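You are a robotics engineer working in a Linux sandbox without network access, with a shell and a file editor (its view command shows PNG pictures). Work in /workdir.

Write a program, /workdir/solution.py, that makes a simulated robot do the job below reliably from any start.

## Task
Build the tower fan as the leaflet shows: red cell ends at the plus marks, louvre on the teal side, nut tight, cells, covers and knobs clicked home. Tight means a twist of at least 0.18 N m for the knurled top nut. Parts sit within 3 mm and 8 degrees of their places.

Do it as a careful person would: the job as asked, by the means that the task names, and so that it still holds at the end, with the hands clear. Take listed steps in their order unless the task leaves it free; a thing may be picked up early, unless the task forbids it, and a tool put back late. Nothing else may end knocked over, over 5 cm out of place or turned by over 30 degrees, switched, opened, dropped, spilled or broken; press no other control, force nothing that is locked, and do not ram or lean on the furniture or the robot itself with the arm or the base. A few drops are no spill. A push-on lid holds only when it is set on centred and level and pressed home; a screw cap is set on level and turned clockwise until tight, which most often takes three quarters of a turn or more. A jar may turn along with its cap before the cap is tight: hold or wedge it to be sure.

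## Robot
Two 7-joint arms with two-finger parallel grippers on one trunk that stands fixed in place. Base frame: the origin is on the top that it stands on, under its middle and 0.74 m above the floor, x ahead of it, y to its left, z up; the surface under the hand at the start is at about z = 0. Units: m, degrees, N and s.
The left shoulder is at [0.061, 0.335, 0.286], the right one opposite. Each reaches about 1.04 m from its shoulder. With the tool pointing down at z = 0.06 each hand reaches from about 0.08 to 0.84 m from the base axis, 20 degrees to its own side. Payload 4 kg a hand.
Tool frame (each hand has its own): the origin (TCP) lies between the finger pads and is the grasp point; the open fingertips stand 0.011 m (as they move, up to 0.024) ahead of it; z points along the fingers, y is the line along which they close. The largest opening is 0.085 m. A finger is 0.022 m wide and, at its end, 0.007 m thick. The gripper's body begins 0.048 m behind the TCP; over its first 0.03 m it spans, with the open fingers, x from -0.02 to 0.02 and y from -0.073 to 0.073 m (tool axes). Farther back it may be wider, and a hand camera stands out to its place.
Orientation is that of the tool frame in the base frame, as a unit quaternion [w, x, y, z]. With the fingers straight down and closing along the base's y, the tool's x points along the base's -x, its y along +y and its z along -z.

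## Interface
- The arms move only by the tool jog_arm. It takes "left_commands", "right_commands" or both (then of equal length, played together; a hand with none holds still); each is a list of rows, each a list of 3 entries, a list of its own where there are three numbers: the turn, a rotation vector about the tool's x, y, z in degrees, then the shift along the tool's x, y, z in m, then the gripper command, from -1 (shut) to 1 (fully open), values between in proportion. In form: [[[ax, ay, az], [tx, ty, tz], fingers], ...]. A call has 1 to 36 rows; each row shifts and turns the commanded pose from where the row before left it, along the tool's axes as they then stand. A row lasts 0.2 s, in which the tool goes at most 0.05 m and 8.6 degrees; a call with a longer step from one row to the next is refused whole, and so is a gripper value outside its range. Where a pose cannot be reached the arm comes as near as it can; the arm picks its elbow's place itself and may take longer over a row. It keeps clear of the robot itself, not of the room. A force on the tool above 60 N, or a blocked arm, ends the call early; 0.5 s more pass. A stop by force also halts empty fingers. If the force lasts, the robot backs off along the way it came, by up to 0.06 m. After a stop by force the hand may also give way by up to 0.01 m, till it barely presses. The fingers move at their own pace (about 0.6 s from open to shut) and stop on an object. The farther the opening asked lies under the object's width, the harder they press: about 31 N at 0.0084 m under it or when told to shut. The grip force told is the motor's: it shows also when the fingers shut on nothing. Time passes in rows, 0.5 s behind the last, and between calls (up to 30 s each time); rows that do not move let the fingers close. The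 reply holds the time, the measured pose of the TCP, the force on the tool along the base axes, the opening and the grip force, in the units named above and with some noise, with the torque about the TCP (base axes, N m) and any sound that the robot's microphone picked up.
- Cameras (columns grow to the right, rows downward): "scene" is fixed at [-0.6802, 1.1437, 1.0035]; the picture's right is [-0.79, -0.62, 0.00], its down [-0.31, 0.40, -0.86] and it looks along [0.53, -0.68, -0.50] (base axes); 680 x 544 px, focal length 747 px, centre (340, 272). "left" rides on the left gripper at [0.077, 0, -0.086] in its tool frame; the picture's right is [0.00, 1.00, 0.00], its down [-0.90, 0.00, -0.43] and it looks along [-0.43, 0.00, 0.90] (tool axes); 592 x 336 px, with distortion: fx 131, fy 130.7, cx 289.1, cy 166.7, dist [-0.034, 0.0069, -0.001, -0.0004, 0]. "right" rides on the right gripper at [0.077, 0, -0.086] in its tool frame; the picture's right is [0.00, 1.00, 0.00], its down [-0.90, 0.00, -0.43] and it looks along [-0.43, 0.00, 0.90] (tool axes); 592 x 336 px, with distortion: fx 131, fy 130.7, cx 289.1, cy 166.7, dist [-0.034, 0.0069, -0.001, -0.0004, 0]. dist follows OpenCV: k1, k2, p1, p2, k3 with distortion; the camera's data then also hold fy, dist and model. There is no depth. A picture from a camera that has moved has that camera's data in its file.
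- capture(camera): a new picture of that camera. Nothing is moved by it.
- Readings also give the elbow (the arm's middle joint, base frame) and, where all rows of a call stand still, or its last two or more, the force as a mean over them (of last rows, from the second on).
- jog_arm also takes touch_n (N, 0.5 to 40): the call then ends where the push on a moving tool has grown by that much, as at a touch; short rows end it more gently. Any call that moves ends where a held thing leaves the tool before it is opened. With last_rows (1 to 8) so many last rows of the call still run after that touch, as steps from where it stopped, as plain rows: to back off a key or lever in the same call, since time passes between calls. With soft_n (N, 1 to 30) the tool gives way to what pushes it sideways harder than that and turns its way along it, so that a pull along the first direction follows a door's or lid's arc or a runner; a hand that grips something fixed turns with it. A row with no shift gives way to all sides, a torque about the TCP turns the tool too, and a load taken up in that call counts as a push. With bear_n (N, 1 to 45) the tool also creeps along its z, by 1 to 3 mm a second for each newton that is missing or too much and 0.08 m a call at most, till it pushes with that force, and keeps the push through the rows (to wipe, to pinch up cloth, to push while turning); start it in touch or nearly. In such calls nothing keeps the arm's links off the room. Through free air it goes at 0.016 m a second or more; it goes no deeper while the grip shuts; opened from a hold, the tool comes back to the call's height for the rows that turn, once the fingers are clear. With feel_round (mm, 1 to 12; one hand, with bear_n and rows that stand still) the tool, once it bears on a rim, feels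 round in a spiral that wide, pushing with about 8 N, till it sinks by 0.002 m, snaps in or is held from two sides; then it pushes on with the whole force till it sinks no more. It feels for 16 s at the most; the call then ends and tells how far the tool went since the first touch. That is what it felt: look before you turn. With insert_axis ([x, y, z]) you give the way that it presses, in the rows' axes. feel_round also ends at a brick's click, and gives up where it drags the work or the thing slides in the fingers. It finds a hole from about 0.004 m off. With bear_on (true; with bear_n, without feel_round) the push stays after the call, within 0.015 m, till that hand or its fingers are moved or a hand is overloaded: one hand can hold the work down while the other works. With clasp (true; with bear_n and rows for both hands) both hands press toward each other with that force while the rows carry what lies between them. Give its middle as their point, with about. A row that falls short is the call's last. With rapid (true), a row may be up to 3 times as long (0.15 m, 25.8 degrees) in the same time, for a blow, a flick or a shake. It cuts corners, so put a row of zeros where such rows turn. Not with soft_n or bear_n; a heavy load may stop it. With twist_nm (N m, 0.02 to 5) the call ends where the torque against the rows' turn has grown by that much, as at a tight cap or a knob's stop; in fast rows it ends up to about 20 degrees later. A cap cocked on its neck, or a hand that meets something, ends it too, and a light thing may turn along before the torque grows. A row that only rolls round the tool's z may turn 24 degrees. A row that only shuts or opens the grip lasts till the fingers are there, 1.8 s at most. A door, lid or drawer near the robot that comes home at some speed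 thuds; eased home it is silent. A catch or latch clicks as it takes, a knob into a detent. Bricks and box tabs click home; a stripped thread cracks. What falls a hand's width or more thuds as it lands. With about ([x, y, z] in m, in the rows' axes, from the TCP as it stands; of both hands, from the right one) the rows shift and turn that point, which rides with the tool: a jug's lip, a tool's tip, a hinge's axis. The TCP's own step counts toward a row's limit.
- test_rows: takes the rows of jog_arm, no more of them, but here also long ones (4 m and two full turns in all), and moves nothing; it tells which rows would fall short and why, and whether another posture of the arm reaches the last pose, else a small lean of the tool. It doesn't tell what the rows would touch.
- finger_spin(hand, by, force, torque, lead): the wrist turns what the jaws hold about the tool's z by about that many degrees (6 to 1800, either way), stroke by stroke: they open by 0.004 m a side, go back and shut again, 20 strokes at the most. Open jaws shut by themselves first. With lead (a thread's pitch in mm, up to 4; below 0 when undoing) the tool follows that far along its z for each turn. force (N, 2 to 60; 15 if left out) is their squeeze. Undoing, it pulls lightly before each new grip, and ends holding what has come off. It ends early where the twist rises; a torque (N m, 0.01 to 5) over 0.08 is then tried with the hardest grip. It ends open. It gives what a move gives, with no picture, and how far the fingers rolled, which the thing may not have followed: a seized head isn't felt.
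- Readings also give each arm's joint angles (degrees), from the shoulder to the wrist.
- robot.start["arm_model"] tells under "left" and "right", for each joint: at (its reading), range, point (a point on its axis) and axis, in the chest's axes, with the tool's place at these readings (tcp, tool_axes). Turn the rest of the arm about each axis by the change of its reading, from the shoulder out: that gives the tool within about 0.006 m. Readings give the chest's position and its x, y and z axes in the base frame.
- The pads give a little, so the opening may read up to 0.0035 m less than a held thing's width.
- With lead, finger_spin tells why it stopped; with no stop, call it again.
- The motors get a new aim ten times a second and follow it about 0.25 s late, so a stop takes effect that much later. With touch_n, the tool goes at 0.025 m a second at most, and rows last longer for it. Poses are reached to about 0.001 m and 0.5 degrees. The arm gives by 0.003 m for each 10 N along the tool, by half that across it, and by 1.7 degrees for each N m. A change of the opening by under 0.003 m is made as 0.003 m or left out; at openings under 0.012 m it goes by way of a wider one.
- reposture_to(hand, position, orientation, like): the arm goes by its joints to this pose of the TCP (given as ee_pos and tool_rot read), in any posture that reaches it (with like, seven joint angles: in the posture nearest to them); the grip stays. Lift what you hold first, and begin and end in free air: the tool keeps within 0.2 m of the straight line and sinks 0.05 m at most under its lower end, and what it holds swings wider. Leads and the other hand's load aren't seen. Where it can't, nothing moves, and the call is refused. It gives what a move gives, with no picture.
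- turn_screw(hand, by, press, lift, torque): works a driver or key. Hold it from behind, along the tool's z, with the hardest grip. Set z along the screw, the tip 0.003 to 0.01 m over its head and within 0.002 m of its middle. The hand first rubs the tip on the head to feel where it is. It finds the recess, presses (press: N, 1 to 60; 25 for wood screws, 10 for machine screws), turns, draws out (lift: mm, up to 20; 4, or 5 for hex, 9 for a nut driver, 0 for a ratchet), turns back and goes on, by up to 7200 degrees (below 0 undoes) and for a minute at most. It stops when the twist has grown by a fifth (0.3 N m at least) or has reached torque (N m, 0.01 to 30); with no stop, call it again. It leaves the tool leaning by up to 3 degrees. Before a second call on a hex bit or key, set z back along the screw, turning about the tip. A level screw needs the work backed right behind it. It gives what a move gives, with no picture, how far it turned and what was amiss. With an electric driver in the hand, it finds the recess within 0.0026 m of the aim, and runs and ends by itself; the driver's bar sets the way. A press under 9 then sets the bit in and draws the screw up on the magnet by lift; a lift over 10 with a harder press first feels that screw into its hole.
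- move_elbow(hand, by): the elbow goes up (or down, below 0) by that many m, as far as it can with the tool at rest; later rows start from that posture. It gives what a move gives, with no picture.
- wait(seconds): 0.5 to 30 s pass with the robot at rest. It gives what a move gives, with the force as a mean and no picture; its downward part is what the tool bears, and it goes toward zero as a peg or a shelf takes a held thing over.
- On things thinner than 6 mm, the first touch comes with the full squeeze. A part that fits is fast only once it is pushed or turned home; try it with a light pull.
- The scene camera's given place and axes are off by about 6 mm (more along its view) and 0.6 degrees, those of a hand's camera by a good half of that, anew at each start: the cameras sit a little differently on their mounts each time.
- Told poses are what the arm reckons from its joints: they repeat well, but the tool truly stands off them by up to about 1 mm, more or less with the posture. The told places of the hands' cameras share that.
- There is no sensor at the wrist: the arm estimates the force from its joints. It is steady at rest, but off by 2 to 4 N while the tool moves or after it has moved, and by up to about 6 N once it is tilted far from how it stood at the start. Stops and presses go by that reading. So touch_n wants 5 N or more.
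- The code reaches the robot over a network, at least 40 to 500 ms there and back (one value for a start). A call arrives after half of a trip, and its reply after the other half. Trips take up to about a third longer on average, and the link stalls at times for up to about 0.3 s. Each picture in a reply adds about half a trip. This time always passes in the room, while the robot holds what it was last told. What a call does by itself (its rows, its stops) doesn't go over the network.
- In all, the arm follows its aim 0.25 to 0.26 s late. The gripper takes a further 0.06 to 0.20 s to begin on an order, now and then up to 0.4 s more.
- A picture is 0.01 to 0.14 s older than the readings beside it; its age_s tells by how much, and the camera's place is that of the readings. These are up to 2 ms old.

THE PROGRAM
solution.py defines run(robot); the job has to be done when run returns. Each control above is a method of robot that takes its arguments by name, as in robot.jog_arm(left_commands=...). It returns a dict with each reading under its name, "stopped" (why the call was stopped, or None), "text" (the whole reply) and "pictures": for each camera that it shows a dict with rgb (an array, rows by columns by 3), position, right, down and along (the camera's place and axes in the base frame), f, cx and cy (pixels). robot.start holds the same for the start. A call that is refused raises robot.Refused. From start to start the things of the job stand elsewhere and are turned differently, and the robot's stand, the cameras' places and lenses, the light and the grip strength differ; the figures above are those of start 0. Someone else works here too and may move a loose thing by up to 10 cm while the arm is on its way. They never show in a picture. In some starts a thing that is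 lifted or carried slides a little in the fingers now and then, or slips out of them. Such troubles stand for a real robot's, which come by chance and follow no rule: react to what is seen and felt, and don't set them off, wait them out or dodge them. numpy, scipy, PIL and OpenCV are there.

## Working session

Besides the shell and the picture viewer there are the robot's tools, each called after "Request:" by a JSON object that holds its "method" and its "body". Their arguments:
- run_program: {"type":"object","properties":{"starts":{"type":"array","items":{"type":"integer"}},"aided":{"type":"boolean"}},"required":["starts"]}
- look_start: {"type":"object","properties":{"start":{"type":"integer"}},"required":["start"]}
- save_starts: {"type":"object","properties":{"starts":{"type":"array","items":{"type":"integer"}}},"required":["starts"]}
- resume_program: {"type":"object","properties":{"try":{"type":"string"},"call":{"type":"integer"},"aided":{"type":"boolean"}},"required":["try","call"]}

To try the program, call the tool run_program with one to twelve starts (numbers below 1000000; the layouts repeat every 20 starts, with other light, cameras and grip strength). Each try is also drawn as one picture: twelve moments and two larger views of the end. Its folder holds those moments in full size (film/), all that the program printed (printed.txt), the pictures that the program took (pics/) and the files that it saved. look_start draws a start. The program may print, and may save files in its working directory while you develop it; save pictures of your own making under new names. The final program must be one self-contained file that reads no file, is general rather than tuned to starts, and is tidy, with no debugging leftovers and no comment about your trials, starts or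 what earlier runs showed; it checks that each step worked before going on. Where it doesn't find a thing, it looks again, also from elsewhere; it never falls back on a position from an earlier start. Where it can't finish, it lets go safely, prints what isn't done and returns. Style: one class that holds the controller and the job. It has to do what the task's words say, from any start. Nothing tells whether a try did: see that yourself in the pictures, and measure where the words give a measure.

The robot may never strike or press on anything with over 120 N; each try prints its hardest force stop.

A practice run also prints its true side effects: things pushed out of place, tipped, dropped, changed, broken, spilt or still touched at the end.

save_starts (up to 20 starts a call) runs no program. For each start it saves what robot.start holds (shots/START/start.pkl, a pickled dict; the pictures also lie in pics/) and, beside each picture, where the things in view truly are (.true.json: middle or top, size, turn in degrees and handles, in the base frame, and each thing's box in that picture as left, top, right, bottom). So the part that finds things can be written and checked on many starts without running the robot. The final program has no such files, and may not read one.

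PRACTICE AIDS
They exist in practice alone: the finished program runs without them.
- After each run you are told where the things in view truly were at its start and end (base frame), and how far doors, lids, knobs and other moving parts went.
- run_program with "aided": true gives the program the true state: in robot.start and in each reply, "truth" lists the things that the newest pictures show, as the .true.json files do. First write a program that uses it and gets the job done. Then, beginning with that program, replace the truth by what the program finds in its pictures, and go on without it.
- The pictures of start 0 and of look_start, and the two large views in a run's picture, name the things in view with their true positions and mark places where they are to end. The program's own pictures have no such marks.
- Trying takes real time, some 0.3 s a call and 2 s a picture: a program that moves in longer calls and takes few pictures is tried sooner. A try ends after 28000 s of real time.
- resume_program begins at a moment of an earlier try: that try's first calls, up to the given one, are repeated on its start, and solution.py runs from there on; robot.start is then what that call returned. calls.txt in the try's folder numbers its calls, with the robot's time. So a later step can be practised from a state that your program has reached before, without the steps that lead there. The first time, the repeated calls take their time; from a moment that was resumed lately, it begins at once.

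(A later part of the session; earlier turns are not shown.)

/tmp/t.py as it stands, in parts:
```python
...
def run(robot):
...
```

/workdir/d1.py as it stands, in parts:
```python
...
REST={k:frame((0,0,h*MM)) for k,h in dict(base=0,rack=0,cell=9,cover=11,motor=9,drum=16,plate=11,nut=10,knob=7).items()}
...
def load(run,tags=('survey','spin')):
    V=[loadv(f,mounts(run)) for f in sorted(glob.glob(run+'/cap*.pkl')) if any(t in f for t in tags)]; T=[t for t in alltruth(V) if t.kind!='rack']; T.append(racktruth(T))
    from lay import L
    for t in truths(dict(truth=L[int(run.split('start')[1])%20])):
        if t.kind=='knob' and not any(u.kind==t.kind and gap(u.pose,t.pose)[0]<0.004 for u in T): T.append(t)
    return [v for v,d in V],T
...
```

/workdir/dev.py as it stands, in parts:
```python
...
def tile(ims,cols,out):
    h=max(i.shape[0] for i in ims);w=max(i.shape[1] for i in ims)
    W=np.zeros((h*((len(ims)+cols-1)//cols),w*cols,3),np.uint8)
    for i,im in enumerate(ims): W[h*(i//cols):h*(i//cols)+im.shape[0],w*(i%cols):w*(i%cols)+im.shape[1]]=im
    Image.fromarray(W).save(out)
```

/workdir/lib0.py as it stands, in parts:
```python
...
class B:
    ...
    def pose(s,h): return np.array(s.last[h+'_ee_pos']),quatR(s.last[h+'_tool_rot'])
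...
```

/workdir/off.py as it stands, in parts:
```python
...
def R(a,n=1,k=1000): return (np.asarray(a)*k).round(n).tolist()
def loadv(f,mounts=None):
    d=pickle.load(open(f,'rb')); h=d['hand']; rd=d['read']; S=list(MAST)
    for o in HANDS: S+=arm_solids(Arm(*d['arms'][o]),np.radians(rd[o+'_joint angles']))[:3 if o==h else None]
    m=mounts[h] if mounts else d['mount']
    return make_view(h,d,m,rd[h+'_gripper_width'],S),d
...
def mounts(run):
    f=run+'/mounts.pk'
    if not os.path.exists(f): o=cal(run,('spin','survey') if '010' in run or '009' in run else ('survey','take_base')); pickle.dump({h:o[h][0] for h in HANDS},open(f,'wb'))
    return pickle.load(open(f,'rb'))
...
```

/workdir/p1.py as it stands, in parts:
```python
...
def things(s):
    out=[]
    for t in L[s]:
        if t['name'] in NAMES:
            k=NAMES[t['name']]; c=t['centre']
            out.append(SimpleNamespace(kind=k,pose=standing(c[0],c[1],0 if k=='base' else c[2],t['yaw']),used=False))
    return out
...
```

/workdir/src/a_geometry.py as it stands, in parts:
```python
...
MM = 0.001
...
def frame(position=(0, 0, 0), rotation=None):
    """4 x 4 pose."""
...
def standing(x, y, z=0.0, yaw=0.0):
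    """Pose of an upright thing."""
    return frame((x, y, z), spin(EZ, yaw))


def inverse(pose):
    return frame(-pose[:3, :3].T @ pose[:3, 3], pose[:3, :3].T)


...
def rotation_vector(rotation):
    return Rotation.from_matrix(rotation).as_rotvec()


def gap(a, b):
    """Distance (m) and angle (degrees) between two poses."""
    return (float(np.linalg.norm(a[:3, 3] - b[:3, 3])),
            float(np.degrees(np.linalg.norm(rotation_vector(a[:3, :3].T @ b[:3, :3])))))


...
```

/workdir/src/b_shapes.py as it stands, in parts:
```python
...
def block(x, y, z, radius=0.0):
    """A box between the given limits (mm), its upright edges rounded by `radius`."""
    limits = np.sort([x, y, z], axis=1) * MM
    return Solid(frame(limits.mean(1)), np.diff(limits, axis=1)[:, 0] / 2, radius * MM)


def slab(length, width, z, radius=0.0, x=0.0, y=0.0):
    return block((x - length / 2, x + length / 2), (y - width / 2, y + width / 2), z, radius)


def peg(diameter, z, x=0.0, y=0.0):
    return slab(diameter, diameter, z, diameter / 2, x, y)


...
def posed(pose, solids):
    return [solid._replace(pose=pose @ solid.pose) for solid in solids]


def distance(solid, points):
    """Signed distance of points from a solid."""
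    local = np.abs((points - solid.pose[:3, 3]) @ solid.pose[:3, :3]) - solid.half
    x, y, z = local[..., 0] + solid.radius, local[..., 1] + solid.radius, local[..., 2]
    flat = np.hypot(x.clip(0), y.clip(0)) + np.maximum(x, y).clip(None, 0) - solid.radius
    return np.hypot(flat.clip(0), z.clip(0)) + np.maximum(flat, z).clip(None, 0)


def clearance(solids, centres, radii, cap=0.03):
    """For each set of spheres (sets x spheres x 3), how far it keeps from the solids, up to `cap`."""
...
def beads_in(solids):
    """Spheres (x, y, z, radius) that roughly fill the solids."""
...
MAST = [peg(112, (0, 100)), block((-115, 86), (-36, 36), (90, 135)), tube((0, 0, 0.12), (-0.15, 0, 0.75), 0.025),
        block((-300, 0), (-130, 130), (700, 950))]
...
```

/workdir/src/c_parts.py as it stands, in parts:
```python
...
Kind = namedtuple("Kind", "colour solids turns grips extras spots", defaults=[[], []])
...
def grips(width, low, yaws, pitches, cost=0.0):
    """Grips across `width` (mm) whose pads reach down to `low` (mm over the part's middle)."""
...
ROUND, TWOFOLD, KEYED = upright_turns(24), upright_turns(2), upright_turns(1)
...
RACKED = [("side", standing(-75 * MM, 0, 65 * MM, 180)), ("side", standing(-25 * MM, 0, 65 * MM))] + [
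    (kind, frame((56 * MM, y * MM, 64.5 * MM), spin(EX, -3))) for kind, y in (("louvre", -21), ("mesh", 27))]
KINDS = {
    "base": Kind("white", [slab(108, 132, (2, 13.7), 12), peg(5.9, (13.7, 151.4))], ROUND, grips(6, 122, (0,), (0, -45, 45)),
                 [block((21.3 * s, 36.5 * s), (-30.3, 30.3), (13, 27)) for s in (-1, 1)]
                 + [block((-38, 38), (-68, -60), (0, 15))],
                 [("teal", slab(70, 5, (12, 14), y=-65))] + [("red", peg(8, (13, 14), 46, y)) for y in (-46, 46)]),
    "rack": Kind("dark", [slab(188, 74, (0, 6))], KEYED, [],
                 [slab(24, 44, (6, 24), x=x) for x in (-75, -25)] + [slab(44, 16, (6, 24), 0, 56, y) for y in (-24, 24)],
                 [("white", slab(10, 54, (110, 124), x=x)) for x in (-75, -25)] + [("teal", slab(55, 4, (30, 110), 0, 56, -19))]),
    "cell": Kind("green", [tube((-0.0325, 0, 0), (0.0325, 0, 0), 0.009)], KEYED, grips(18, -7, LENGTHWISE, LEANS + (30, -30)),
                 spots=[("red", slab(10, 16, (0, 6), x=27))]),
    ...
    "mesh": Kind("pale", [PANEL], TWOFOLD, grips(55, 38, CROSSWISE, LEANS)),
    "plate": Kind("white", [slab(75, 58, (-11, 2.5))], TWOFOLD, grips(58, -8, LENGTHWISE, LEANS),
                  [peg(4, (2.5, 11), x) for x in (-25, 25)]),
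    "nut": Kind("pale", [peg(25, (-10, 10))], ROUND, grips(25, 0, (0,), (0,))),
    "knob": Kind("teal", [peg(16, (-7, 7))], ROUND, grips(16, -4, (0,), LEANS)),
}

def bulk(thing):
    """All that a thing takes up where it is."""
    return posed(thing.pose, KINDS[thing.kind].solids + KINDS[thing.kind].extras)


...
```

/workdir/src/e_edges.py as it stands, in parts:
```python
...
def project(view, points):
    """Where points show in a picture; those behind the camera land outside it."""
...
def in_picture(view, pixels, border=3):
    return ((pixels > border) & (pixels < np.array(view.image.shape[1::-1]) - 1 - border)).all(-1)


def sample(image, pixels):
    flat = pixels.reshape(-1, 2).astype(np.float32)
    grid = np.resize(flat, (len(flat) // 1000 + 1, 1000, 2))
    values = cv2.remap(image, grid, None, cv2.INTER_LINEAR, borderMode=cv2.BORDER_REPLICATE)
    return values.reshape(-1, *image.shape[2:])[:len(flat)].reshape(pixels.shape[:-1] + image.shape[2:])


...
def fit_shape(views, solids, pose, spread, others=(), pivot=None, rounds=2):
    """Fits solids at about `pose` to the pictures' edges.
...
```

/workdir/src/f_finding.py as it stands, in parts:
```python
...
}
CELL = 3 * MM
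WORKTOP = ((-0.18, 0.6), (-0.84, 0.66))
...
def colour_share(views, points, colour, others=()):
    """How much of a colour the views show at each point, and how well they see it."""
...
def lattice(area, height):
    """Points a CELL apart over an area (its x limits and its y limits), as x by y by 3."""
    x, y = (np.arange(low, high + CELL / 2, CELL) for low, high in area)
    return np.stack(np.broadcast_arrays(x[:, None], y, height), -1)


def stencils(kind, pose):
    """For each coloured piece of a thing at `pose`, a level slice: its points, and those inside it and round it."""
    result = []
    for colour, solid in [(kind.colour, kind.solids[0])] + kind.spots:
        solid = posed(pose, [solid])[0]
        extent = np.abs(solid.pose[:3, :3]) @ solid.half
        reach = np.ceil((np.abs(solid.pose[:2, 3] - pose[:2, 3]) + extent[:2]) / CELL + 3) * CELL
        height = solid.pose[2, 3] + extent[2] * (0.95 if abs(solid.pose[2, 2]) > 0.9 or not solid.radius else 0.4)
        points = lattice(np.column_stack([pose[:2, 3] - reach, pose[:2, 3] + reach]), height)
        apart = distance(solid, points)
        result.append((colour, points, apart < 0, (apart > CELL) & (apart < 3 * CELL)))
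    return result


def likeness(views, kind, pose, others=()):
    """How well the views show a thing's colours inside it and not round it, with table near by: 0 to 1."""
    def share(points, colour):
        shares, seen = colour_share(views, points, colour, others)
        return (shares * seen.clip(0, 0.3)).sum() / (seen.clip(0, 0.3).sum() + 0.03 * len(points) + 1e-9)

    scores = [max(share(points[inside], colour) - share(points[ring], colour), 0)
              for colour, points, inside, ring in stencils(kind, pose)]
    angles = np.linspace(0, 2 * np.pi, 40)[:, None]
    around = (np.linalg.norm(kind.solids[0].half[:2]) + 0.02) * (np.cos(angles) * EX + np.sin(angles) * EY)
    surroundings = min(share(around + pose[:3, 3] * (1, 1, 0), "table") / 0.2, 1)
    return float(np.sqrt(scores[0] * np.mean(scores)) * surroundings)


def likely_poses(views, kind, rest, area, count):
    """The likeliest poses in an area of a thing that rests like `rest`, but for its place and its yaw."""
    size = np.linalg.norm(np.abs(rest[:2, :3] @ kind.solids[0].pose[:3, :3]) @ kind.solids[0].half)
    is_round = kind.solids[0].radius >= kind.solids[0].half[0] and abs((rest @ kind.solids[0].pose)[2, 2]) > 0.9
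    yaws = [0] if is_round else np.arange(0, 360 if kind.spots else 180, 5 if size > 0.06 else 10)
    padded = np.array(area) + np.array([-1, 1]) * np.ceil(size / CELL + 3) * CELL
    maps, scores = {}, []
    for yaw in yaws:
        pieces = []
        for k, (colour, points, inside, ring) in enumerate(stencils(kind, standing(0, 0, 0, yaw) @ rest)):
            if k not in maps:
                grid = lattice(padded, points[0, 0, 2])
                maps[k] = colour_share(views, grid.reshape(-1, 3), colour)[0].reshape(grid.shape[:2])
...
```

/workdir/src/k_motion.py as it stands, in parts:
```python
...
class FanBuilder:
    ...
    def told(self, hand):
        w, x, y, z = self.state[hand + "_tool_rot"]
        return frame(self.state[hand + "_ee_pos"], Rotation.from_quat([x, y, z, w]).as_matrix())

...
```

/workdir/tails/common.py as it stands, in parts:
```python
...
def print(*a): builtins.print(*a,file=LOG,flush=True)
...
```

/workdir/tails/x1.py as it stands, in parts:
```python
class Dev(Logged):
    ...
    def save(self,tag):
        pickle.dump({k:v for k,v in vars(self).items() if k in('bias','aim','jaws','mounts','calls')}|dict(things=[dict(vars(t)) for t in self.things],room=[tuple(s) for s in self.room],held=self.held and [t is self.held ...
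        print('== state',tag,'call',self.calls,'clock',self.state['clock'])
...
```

```bash
cd /workdir && export OMP_NUM_THREADS=1 OPENBLAS_NUM_THREADS=1 && python - <<'E'
s=open('src/f_finding.py').read()
s=s[:s.index('def stencils')]+'''def stencils(kind, pose):
    """A level slice through each coloured piece of a thing, and the table round it, with a weight for each point."""
    result = []
    for colour, solid in [(kind.colour, kind.solids[0])] + kind.spots:
        solid = posed(pose, [solid])[0]
        extent = np.abs(solid.pose[:3, :3]) @ solid.half
        reach = np.ceil((np.abs(solid.pose[:2, 3] - pose[:2, 3]) + extent[:2]) / CELL + 3) * CELL
        height = solid.pose[2, 3] + extent[2] * (0.95 if abs(solid.pose[2, 2]) > 0.9 or not solid.radius else 0.4)
        points = lattice(np.column_stack([pose[:2, 3] - reach, pose[:2, 3] + reach]), height)
        apart = distance(solid, points)
        inside, ring = apart < 0, (apart > CELL) & (apart < 3 * CELL)
        result.append((colour, points, inside / max(inside.sum(), 1) - ring / ring.sum()))
    reach = np.ceil(radius_of(kind) / CELL + 9) * CELL
    points = lattice(pose[:2, 3:] + (-reach, reach), 0)
    ring = np.abs(np.linalg.norm((points - pose[:3, 3])[..., :2], axis=2) - reach + 2 * CELL) < 2 * CELL
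    return result + [("table", points, ring / ring.sum())]


def radius_of(kind):
    return np.linalg.norm(kind.solids[0].half[:2]) if kind.solids[0].radius < kind.solids[0].half[0] else kind.solids[0].half.max()


def overall(scores):
    """One score from those of a thing's stencils."""
    *pieces, table = np.clip(scores, 0, 1)
    return (np.exp(np.log(np.add(pieces, 0.03)).mean(0)) - 0.03) * np.minimum(table / 0.6, 1)


def likeness(views, kind, pose, others=()):
    """How well the views show a thing's colours inside it and not round it, from 0 to 1."""
    scores = []
    for colour, points, weights in stencils(kind, pose):
        shares, seen = colour_share(views, points[weights != 0], colour, others)
        seen, inside = seen.clip(0, 0.3), weights[weights != 0] > 0
        scores.append(np.subtract(*(shares[k] @ seen[k] / (seen[k].sum() + 0.02 * k.sum() + 1e-9) for k in (inside, ~inside))))
    return float(max(overall(scores), 0))


def likely_poses(views, kind, rest, area, others, count):
    """The likeliest free places in an area for a thing that rests like `rest`, but for its place and its yaw."""
    first = posed(rest, kind.solids)[0]
    is_round = first.radius >= first.half[0] and abs(first.pose[2, 2]) > 0.9
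    yaws = [0] if is_round else np.arange(0, 360 if kind.spots else 180, 5 if first.half.max() > 0.05 else 10)
    padded = np.array(area) + np.array([-1, 1]) * np.ceil(first.half.max() / CELL + 6) * CELL
    maps, scores = {}, []
    for yaw in yaws:
        pieces = []
        for colour, points, weights in stencils(kind, standing(0, 0, 0, yaw) @ rest):
            layer = colour, round(points[0, 0, 2], 3)
            if layer not in maps:
                grid = lattice(padded, layer[1])
                maps[layer] = colour_share(views, grid.reshape(-1, 3), colour)[0].reshape(grid.shape[:2])
            pieces.append(cv2.filter2D(maps[layer], -1, weights))
        scores.append(overall(pieces))
    best, turn = np.max(scores, 0), np.argmax(scores, 0)
    within = ((grid[..., :2] >= np.array(area)[:, 0]) & (grid[..., :2] <= np.array(area)[:, 1])).all(-1)
    peaks = np.argwhere(within & (best == maximum_filter(best, 7)) & (best > 0.02))
    poses = [standing(*grid[i, j, :2], 0, yaws[turn[i, j]]) @ rest for i, j in peaks[np.argsort(-best[tuple(peaks.T)])]]
    return list(itertools.islice((pose for pose in poses if is_free(kind, pose, others)), count))


def is_free(kind, pose, others):
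    """Whether a thing can be at `pose` without lying deep in other things."""
    beads = beads_in(posed(pose, kind.solids[:1]))
    return clearance(others, beads[None, :, :3], beads[:, 3])[0] > -5 * MM


def nearest_views(views, pose, count):
    """The views that see a place from nearest."""
    seen = [colour_share([view], pose[None, :3, 3], "table")[1][0] for view in views]
    return [views[k] for k in np.argsort(seen)[::-1][:count] if seen[k] > 0]


def sighting(views, kind, pose, others):
    """A thing fitted near `pose` on the table, and how sure it is that it is there, from 0 to 1."""
    views = nearest_views(views, pose, 6)
    if not views:
        return Sighting(pose, 0.0)
    fit = fit_shape(views, kind.solids, pose, (3, 3, 0, 0, 0, 3), others + posed(pose, kind.extras))
    return Sighting(fit.pose, float(np.sqrt(fit.support * likeness(views, kind, fit.pose, others))))


def front_wall(views, others):
    """Solids for the cartons and the leaning leaflet that stand where the free table ends."""
    grid = lattice(((0.3, 0.62), WORKTOP[1]), 0)
    shares, seen = colour_share(views, grid.reshape(-1, 3), "table", others)
    evidence = gaussian_filter1d(((shares - 0.45) * seen.clip(0, 0.2)).reshape(grid.shape[:2]), 3, axis=1).cumsum(0)
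    known = evidence.max(0) > 0.8
    y = grid[0, :, 1]
    front = np.interp(y, y[known], grid[evidence.argmax(0), 0, 0][known]) if known.any() else np.full(len(y), 0.38)
    solids = []
    for strip in np.array_split(np.arange(len(y)), 25):
        x, across = np.percentile(front[strip], 25) / MM, (y[strip[0]] / MM - 2, y[strip[-1]] / MM + 2)
        solids += [block((x, 900), across, (0, 185)), block((x + 50, 900), across, (0, 290))]
    return solids
'''
s=s.replace('CELL = 3 * MM','Sighting = namedtuple("Sighting", "pose score")\nCELL = 3 * MM')
open('src/f_finding.py','w').write(s)
s=open('src/c_parts.py').read()
a=s.index('    "rack": Kind'); b=s.index('    "cell": Kind')
s=s[:a]+'''    "rack": Kind("dark", [slab(189, 75, (0, 6))], KEYED, [],
                 [slab(24, 44, (6, 24), x=x) for x in (-75, -25)] + [slab(44, 16, (6, 24), 0, 56, y) for y in (-24, 24)]),
'''+s[b:]
s=s.replace('''}


def bulk''','''}
FULL_RACK = KINDS["rack"]._replace(
    solids=KINDS["rack"].solids + [solid for kind, place in RACKED for solid in posed(place, KINDS[kind].solids)],
    spots=[("white", slab(10, 54, (110, 124), x=x)) for x in (-75, -25)] + [("teal", slab(55, 4, (30, 110), 0, 56, -19))])


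def bulk''')
s=s.replace('[peg(25, (-10, 10))], ROUND, grips(25, 0,','[peg(24.2, (-1.5, 10)), peg(15, (-10, -1.5))], ROUND, grips(25, 0,')
s=s.replace('[slab(75, 58, (-11, 2.5))]','[slab(75, 58, (-8.5, 2.2))]').replace('[peg(4, (2.5, 11), x) for x in (-25, 25)]','[peg(4, (2.2, 11), x) for x in (-25, 25)]')
s=s.replace('[peg(16, (-7, 7))]','[peg(15.3, (-7, 7))]').replace('(0.0325, 0, 0), 0.009)','(0.0325, 0, 0), 0.0088)')
open('src/c_parts.py','w').write(s)
s=open('d1.py').read()
a=s.index("    t0=time")
s=s[:a]+'''    t0=time.time(); views,T=load(run); known=[]; line_=[]; room=[]
    for k in ('base','rack','cover','plate','cell','drum','motor','knob','nut'):
        K=FULL_RACK if k=='rack' else KINDS[k]
        mine=[t for t in T if t.kind==k]; others=[s for t in known for s in bulk(t)]
        P=likely_poses(views,K,REST[k],WORKTOP,others+room+MAST+[peg(112,(0,300),61,y) for y in (-335,335)],8)
        S=[(i,)+sighting(views,K,p,others) for i,p in enumerate(P)]
        good=[]; bad=[(0,[0])]
        for i,p,s in S:
            e=min(gap(p,t.pose)[0] for t in mine)
            if e<0.008: good.append(f'#{i}:{s:.2f}')
            elif e>0.03: bad.append((round(s,2),R(p[:2,3],0)))
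        line_.append(f'{k} {" ".join(good)}{" MISSING" if len(good)<len(mine) else ""} !{max(bad)[0]}{max(bad)[1] if max(bad)[0]>0.3 else ""}')
        known+=mine+([t for t in T if t.kind in('side','louvre','mesh')] if k=='rack' else [])
        if k=='rack':
            room=front_wall(views,[s for t in known for s in bulk(t)])
            grid=lattice(((0.2,0.62),WORKTOP[1]),0); P=grid.reshape(-1,3); tot=0; W=1e-6
            for v in views:
                px=project(v,P); w=in_picture(v,px)*sample(v.clear,px)/np.linalg.norm(P-v.pose[:3,3],axis=1)**6; tot=tot+w[:,None]*sample(v.image,px); W=W+w
            im=(tot/W[:,None]).reshape(grid.shape).clip(0,255).astype(np.uint8)
            for s in room[::2]: i=int(round((s.pose[0,3]-s.half[0]-0.2)/CELL)); j=int((s.pose[1,3]-WORKTOP[1][0])/CELL); im[min(i,140),max(j-10,0):j+10]=(255,0,255)
            Image.fromarray(im[::-1,::-1]).save(f'v/front_{run[-2:]}.png')
    print(run[-7:],round(time.time()-t0),' | '.join(line_),flush=True)
'''
open('d1.py','w').write(s)
E
(python d1.py 0 2 > /tmp/o0 2>&1 & python d1.py 1 2 > /tmp/o1 2>&1; wait); cat /tmp/o0 /tmp/o1; python -c "
from dev import *
tile([np.array(Image.open(f)) for f in sorted(glob.glob('v/front_*.png'))],3,'v/a.png')"
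```

```text
_start0 23 base #0:0.62 !0.09 | rack #0:0.44 !0.18 | cover #0:0.67 #1:0.72 !0.12 | plate #0:0.67 !0.18 | cell #0:0.58 #1:0.61 !0.16 | drum #0:0.60 #1:0.59 #2:0.58 !0.17 | motor  MISSING !0.15 | knob #1:0.54 !0.65[175.0, -456.0] | nut #0:0.48 !0.25
start14 22 base #0:0.72 !0.11 | rack #0:0.53 !0.17 | cover #0:0.69 #1:0.68 !0.11 | plate #0:0.68 !0.15 | cell #0:0.74 #1:0.72 !0.17 | drum #0:0.71 #1:0.66 #2:0.67 !0.16 | motor #0:0.70 !0.13 | knob #0:0.72 !0.72[72.0, -491.0] | nut #0:0.62 !0.24
start22 23 base #0:0.70 !0.11 | rack #0:0.51 !0.21 | cover #0:0.77 #1:0.78 !0.28 | plate #0:0.81 !0.1 | cell #0:0.72 #1:0.70 !0.16 | drum #0:0.67 #1:0.64 MISSING !0.2 | motor #0:0.59 !0.09 | knob #0:0.59 #1:0.63 !0.18 | nut #0:0.62 !0.29
start24 23 base #0:0.76 !0.12 | rack #0:0.38 !0.15 | cover #0:0.70 #1:0.71 !0.36[507.0, -260.0] | plate #0:0.49 !0.21 | cell #0:0.75 #1:0.59 !0.18 | drum #0:0.65 #1:0.62 MISSING !0.21 | motor #0:0.67 !0.1 | knob #1:0.70 !0.72[278.0, -437.0] | nut #0:0.66 !0.39[499.0, -287.0]
start26 23 base #0:0.71 !0.11 | rack #0:0.40 !0.2 | cover #0:0.72 #1:0.64 !0.33[-111.0, -752.0] | plate  MISSING !0.21 | cell #0:0.73 #1:0.68 !0.18 | drum #0:0.65 #1:0.64 #2:0.59 !0.2 | motor #0:0.59 !0.11 | knob #0:0.70 #1:0.71 !0.15 | nut #0:0.73 !0.31[499.0, -706.0]
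start29 23 base #0:0.68 !0.1 | rack #0:0.55 !0.25 | cover #0:0.73 #1:0.72 !0.28 | plate #0:0.69 !0.18 | cell #0:0.72 #1:0.67 !0.19 | drum #0:0.70 #1:0.63 #2:0.62 !0.21 | motor #0:0.66 !0.11 | knob #0:0.71 #1:0.64 !0.14 | nut #0:0.70 !0.29
start32 23 base #0:0.71 !0.11 | rack #0:0.49 !0.21 | cover #0:0.75 #1:0.70 !0.15 | plate #0:0.76 !0.2 | cell #0:0.66 #1:0.69 !0.19 | drum #0:0.61 #1:0.60 #2:0.59 !0.12 | motor #0:0.58 !0.16 | knob #0:0.72 #1:0.64 !0.2 | nut #0:0.68 !0.22
start36 23 base #0:0.73 !0.13 | rack #0:0.54 !0.22 | cover #0:0.75 #1:0.73 !0.26 | plate #0:0.68 !0.18 | cell #0:0.71 #1:0.67 !0.16 | drum #0:0.67 #1:0.66 #2:0.66 !0.19 | motor #0:0.65 !0.13 | knob #0:0.66 #1:0.68 !0.17 | nut #0:0.35 !0.32[505.0, -648.0]
_start1 23 base #0:0.75 !0.09 | rack #0:0.57 !0.23 | cover #0:0.71 #1:0.74 !0.25 | plate #0:0.62 !0.19 | cell #0:0.63 #1:0.64 !0.17 | drum #0:0.58 #1:0.67 #2:0.65 !0.15 | motor #0:0.60 !0.14 | knob #0:0.71 #1:0.71 !0.13 | nut #0:0.70 !0.27
_start8 22 base #0:0.54 !0.1 | rack #0:0.46 !0.19 | cover #0:0.70 MISSING !0.25 | plate #0:0.69 !0.17 | cell #0:0.58 #1:0.64 !0.17 | drum #0:0.63 #1:0.61 #2:0.62 !0.24 | motor #0:0.49 !0.13 | knob #0:0.49 #1:0.58 !0.15 | nut #0:0.45 !0.2
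start23 22 base #0:0.65 !0.12 | rack #0:0.56 !0.22 | cover #0:0.71 #1:0.65 !0.33[-111.0, -754.0] | plate #0:0.62 !0.09 | cell #0:0.62 #1:0.57 !0.19 | drum #0:0.68 #1:0.63 #2:0.61 !0.21 | motor #0:0.52 !0.1 | knob #0:0.63 #1:0.59 !0.15 | nut #0:0.59 !0.29
start25 22 base #0:0.69 !0.11 | rack #0:0.52 !0.24 | cover #0:0.75 #1:0.75 !0.24 | plate #0:0.80 !0.15 | cell #0:0.72 #1:0.69 !0.18 | drum #0:0.68 #1:0.68 #2:0.65 !0.2 | motor #0:0.70 !0.16 | knob #0:0.70 #1:0.71 !0.09 | nut #0:0.66 !0.36[465.0, -289.0]
start27 23 base #0:0.73 !0.14 | rack #0:0.45 !0.15 | cover #0:0.78 #1:0.71 !0.31[-104.0, -749.0] | plate #0:0.69 !0.2 | cell #0:0.73 #1:0.73 !0.22 | drum #0:0.73 #1:0.63 MISSING !0.21 | motor #0:0.61 !0.12 | knob #0:0.74 #1:0.70 !0.17 | nut #0:0.62 !0.34[507.0, -406.0]
start30 23 base #0:0.75 !0.1 | rack #0:0.50 !0.23 | cover #0:0.77 #1:0.73 !0.22 | plate #0:0.71 !0.17 | cell #0:0.66 #1:0.65 !0.19 | drum #0:0.61 #1:0.63 MISSING !0.15 | motor #0:0.56 !0.13 | knob #0:0.59 #1:0.59 !0.14 | nut #0:0.54 !0.17
start33 22 base #0:0.70 !0.12 | rack #0:0.42 !0.18 | cover #0:0.74 #1:0.74 !0.27 | plate  MISSING !0.08 | cell #0:0.76 #1:0.69 !0.16 | drum #0:0.69 MISSING !0.2 | motor #0:0.62 !0.11 | knob #0:0.75 #1:0.67 !0.17 | nut #0:0.66 !0.24
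start37 22 base #0:0.73 !0.1 | rack #0:0.48 !0.21 | cover #0:0.72 #1:0.75 !0.31[-110.0, -755.0] | plate  MISSING !0.24 | cell #0:0.66 #1:0.65 !0.18 | drum #0:0.67 #1:0.66 #2:0.65 !0.2 | motor #0:0.59 !0.11 | knob #0:0.65 #1:0.68 !0.16 | nut #0:0.51 !0.28
```

View /workdir/v/a.png

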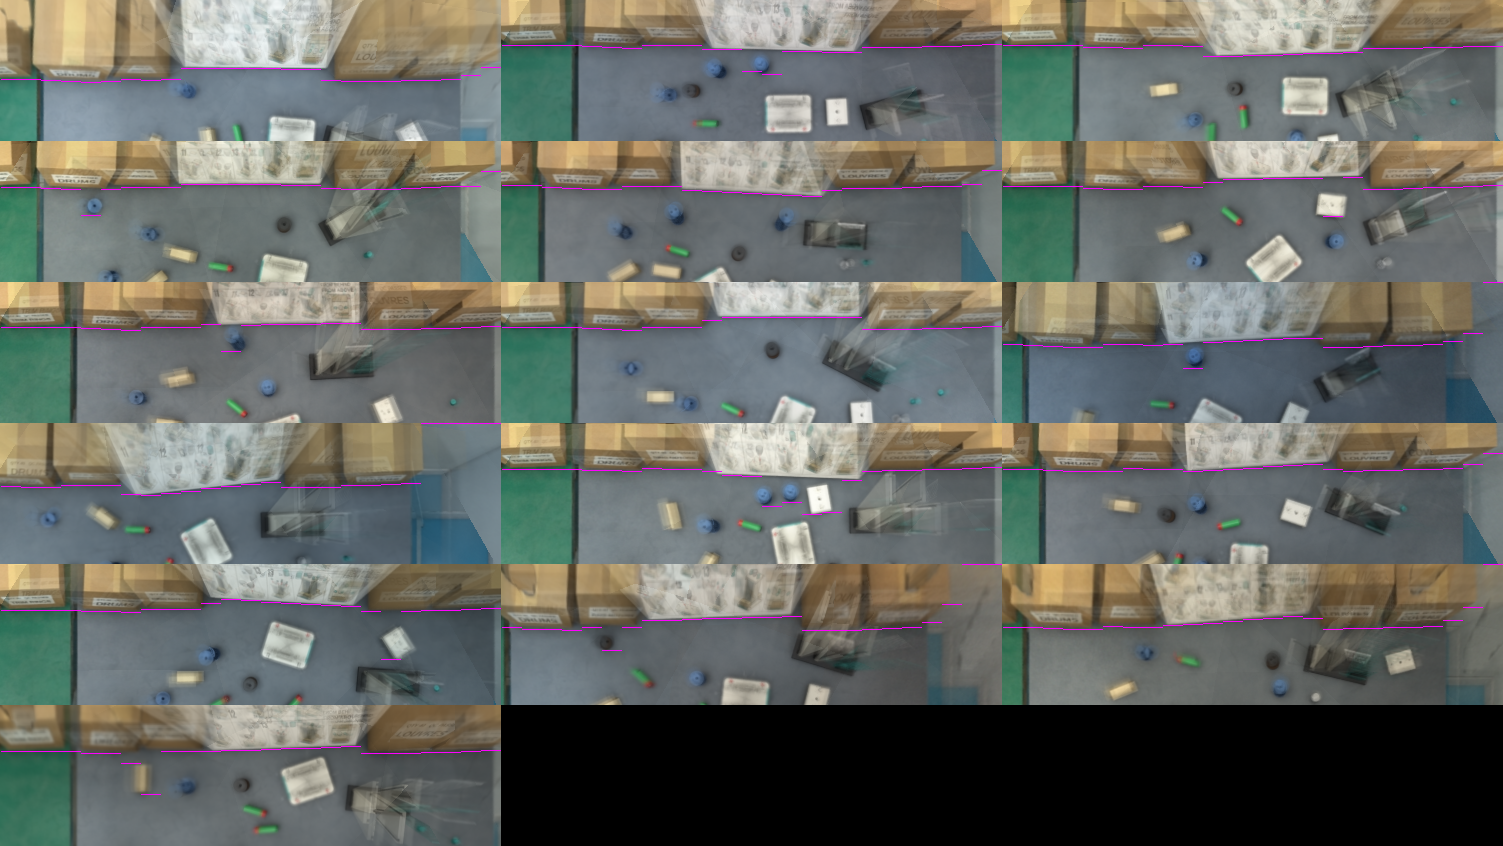

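```bash
cd /workdir && export OMP_NUM_THREADS=1 OPENBLAS_NUM_THREADS=1 && cat > s7.py <<'E'
from off import *
for run in ('runs/010_start22','runs/010_start36'):
    print(run,{h:R(m[:3])+R(m[3:],2,57.3) for h,m in mounts(run).items()})
    for f in sorted(glob.glob(run+'/cap*.pkl'))[::2]:
        v,d=loadv(f,mounts(run)); h=d['hand']; w,x,y,z=d['read'][h+'_tool_rot']; T=frame(d['read'][h+'_ee_pos'],Rotation.from_quat([x,y,z,w]).as_matrix())
        e=inverse(T)@v.told@inverse(CAMERA); print(h,R(e[:3,3]),R(rotation_vector(e[:3,:3]),2,57.3),d.get('age_s'))
E
python s7.py; grep -n "bias" tails/*.py | head; cat runs/008_start15/printed.txt | tail -60 | cut -c1-260
```

```text
runs/010_start22 {'left': [1.0, -1.9, -0.1, -0.09, 0.02, 0.27], 'right': [0.5, 0.0, -3.0, -0.44, 0.2, 0.18]}
left [0.4, 0.6, -0.4] [-0.01, -0.1, 0.0] 0.085
left [0.5, 0.9, -0.3] [-0.09, -0.02, -0.05] 0.095
right [0.6, -0.6, 0.7] [-0.03, 0.05, 0.08] 0.069
right [0.8, -0.6, 0.7] [-0.02, -0.04, 0.05] 0.096
right [-0.4, -0.9, 0.8] [0.03, 0.02, 0.08] 0.083
right [0.3, 0.7, 0.8] [-0.04, 0.01, 0.05] 0.094
left [-0.2, -0.9, -0.6] [-0.02, -0.02, -0.03] 0.08
left [-0.5, 0.7, -0.5] [0.06, -0.02, 0.07] 0.073
runs/010_start36 {'left': [4.2, 1.1, -7.5, 0.01, -0.07, -0.04], 'right': [-1.7, 1.2, -0.2, -0.17, 0.28, 0.14]}
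left [-1.4, 0.5, -0.7] [-0.06, 0.03, -0.15] 0.038
left [-1.2, 0.4, -0.5] [-0.06, 0.02, -0.2] 0.034
right [-0.6, 1.4, 0.9] [0.02, -0.09, -0.13] 0.015
right [-0.5, 1.0, 0.5] [0.06, -0.05, -0.13] 0.028
right [-0.3, 1.4, 0.7] [0.0, -0.02, -0.09] 0.016
right [-0.7, -1.2, 1.1] [0.11, 0.0, -0.14] 0.019
left [0.9, -0.2, -0.7] [0.09, 0.03, -0.11] 0.017
left [-1.1, 1.0, -0.7] [-0.07, 0.02, -0.02] 0.019
tails/x1.py:81:        pickle.dump({k:v for k,v in vars(self).items() if k in('bias','aim','jaws','mounts','calls')}|dict(things=[dict(vars(t)) for t in self.things],room=[tuple(s) for s in self.room],held=self.held and [t is self.held for t in self.things].index(True)),open(f'state_{tag}.pkl','wb'))
tails/x2.py:14:        bias=np.repeat(np.linalg.norm(offs,axis=1)*20,8)
tails/x2.py:15:        w=best_way(s.arms[hand],np.array(paths),hand_beads(WIDEST),s.obstacles(hand),s.joints(hand),bias)
plan plate right -36 1.35
width 0.0579 0.058
   TRUTH plate [0.9, 0.4, 172.0] yaw 0.0 tilt 0 [0.161, 0.183] base [0.261, -0.046, 0.076] -111.0
   shift [0.0, 1.0, 0.0]
  # 276 jog_arm {'touch_n': 8} [262.9, -39.7, 152.8] F [1.6, 0.4, 1.1] w 0.0579 | 
   left 0.5
  # 277 jog_arm {'touch_n': 15} [262.8, -39.7, 150.5] F [1.9, 0.2, 1.2] w 0.0579 |  TOUCH
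   left -1.8
  # 278 jog_arm {} [263.1, -39.7, 151.5] F [1.8, 0.3, -0.2] w 0.0579 | 
  # 279 jog_arm {} [263.1, -39.7, 151.5] F [1.7, 0.3, 0.1] w 0.0643 | 
  # 280 jog_arm {} [262.9, -39.8, 182.1] F [2.2, 0.4, -1.8] w 0.0643 | 
  # 281 jog_arm {} [263.1, -40.2, 206.6] F [1.8, 1.2, -1.5] w 0.0643 | 
   TRUTH plate [0.0, 0.0, 137.0] yaw 0.0 tilt 0 [0.126, 0.148] base [0.261, -0.046, 0.076] -111.0
== state 13 call 282 clock 587.2
===== nut
plan nut left 0 0.28
width 0.0253 0.025
   TRUTH nut [0.0, 0.0, 170.0] yaw 15.0 tilt 0 [0.16, 0.18] base [0.261, -0.046, 0.076] -111.0
   shift [0.0, 0.0, 0.0]
  # 296 jog_arm {'touch_n': 8} [261.1, -45.8, 180.2] F [0.4, 0.5, 2.6] w 0.0253 |  TOUCH
   left 7.1
  # 297 jog_arm {'bear_n': 12, 'feel_round': 4} [261.6, -44.3, 179.0] F [-1.5, -3.6, 8.3] w 0.0253 |  the left tool went since the first touch: [0.0004, 0.0018, -0.0011]
   left 5.9
  # 298 jog_arm {'touch_n': 10} [261.1, -45.0, 178.5] F [-1.1, 0.9, 2.2] w 0.0253 |  TOUCH
   left 5.4
  # 299 finger_spin {'hand': 'left', 'by': 1080, 'force': 20, 'torque': 0.25, 'lead': 1.0} [261.5, -45.6, 176.5] F [2.1, 0.0, 2.4] w 0.0381 | fingers rolled: 900.0 strokes: 6
  # 300 jog_arm {} [261.5, -45.5, 176.4] F [2.1, 0.0, 2.5] w 0.0314 | 
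  # 301 jog_arm {} [261.7, -46.2, 206.4] F [1.5, 0.0, -0.8] w 0.0314 | 
  # 302 jog_arm {} [261.6, -46.0, 213.0] F [1.1, 1.0, -0.3] w 0.0314 | 
   TRUTH nut [0.0, 0.0, 153.0] yaw 195.0 tilt 0 [0.143, 0.163] base [0.262, -0.045, 0.076] -108.0
== state 14 call 303 clock 695.7
===== first knob
plan knob left 12 1.92
width 0.0157 0.016
   TRUTH knob [24.0, 0.4, 163.0] yaw -45.0 tilt 3 [0.156, 0.171] base [0.262, -0.045, 0.076] -108.0
   shift [-0.7, -0.8, 0.0]
  # 316 jog_arm {'touch_n': 8} [252.3, -72.7, 169.6] F [1.2, 0.1, 4.7] w 0.0157 | 
   left 1.4
  # 317 jog_arm {'touch_n': 30} [252.7, -74.2, 167.6] F [-1.3, 1.5, 23.9] w 0.0157 |  heard: snap
   left -0.6
  # 318 jog_arm {} [252.7, -74.2, 167.6] F [0.1, 1.3, 22.0] w 0.0157 | 
  # 319 jog_arm {} [252.5, -74.2, 167.6] F [1.6, -0.1, 2.3] w 0.0224 | 
  # 320 jog_arm {} [252.6, -72.4, 187.3] F [1.2, 0.5, -0.2] w 0.0224 | 
  # 321 jog_arm {} [252.5, -72.6, 209.3] F [1.9, 1.7, -0.2] w 0.0224 | 
   TRUTH knob [26.2, 0.1, 147.0] yaw -45.0 tilt 0 [0.14, 0.154] base [0.262, -0.045, 0.076] -108.0
== state 15 call 322 clock 734.6
===== second knob
plan knob left -12 1.91
width 0.0157 0.016
   TRUTH knob [-25.2, -0.1, 162.0] yaw 187.0 tilt 0 [0.0, 0.014] base [0.262, -0.045, 0.076] -108.0
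   shift [0.0, -0.2, 0.0]
  # 335 jog_arm {'touch_n': 8} [268.7, -24.2, 169.1] F [0.9, -0.7, 2.7] w 0.0157 | 
   left 0.9
  # 336 jog_arm {'touch_n': 30} [268.8, -25.3, 167.8] F [-1.3, 3.9, 25.7] w 0.0157 |  heard: snap
   left -0.4
  # 337 jog_arm {} [268.9, -25.3, 167.8] F [-1.2, 3.8, 25.6] w 0.0157 | 
  # 338 jog_arm {} [268.6, -25.3, 167.9] F [0.4, 0.7, 2.8] w 0.0224 | 
  # 339 jog_arm {} [268.5, -24.2, 186.8] F [0.5, -0.3, 0.6] w 0.0224 | 
  # 340 jog_arm {} [268.9, -24.1, 209.5] F [1.3, -0.9, -1.6] w 0.0224 | 
   TRUTH knob [-23.8, 0.3, 145.7] yaw 187.0 tilt 0 [0.0, 0.014] base [0.262, -0.045, 0.076] -108.0
```

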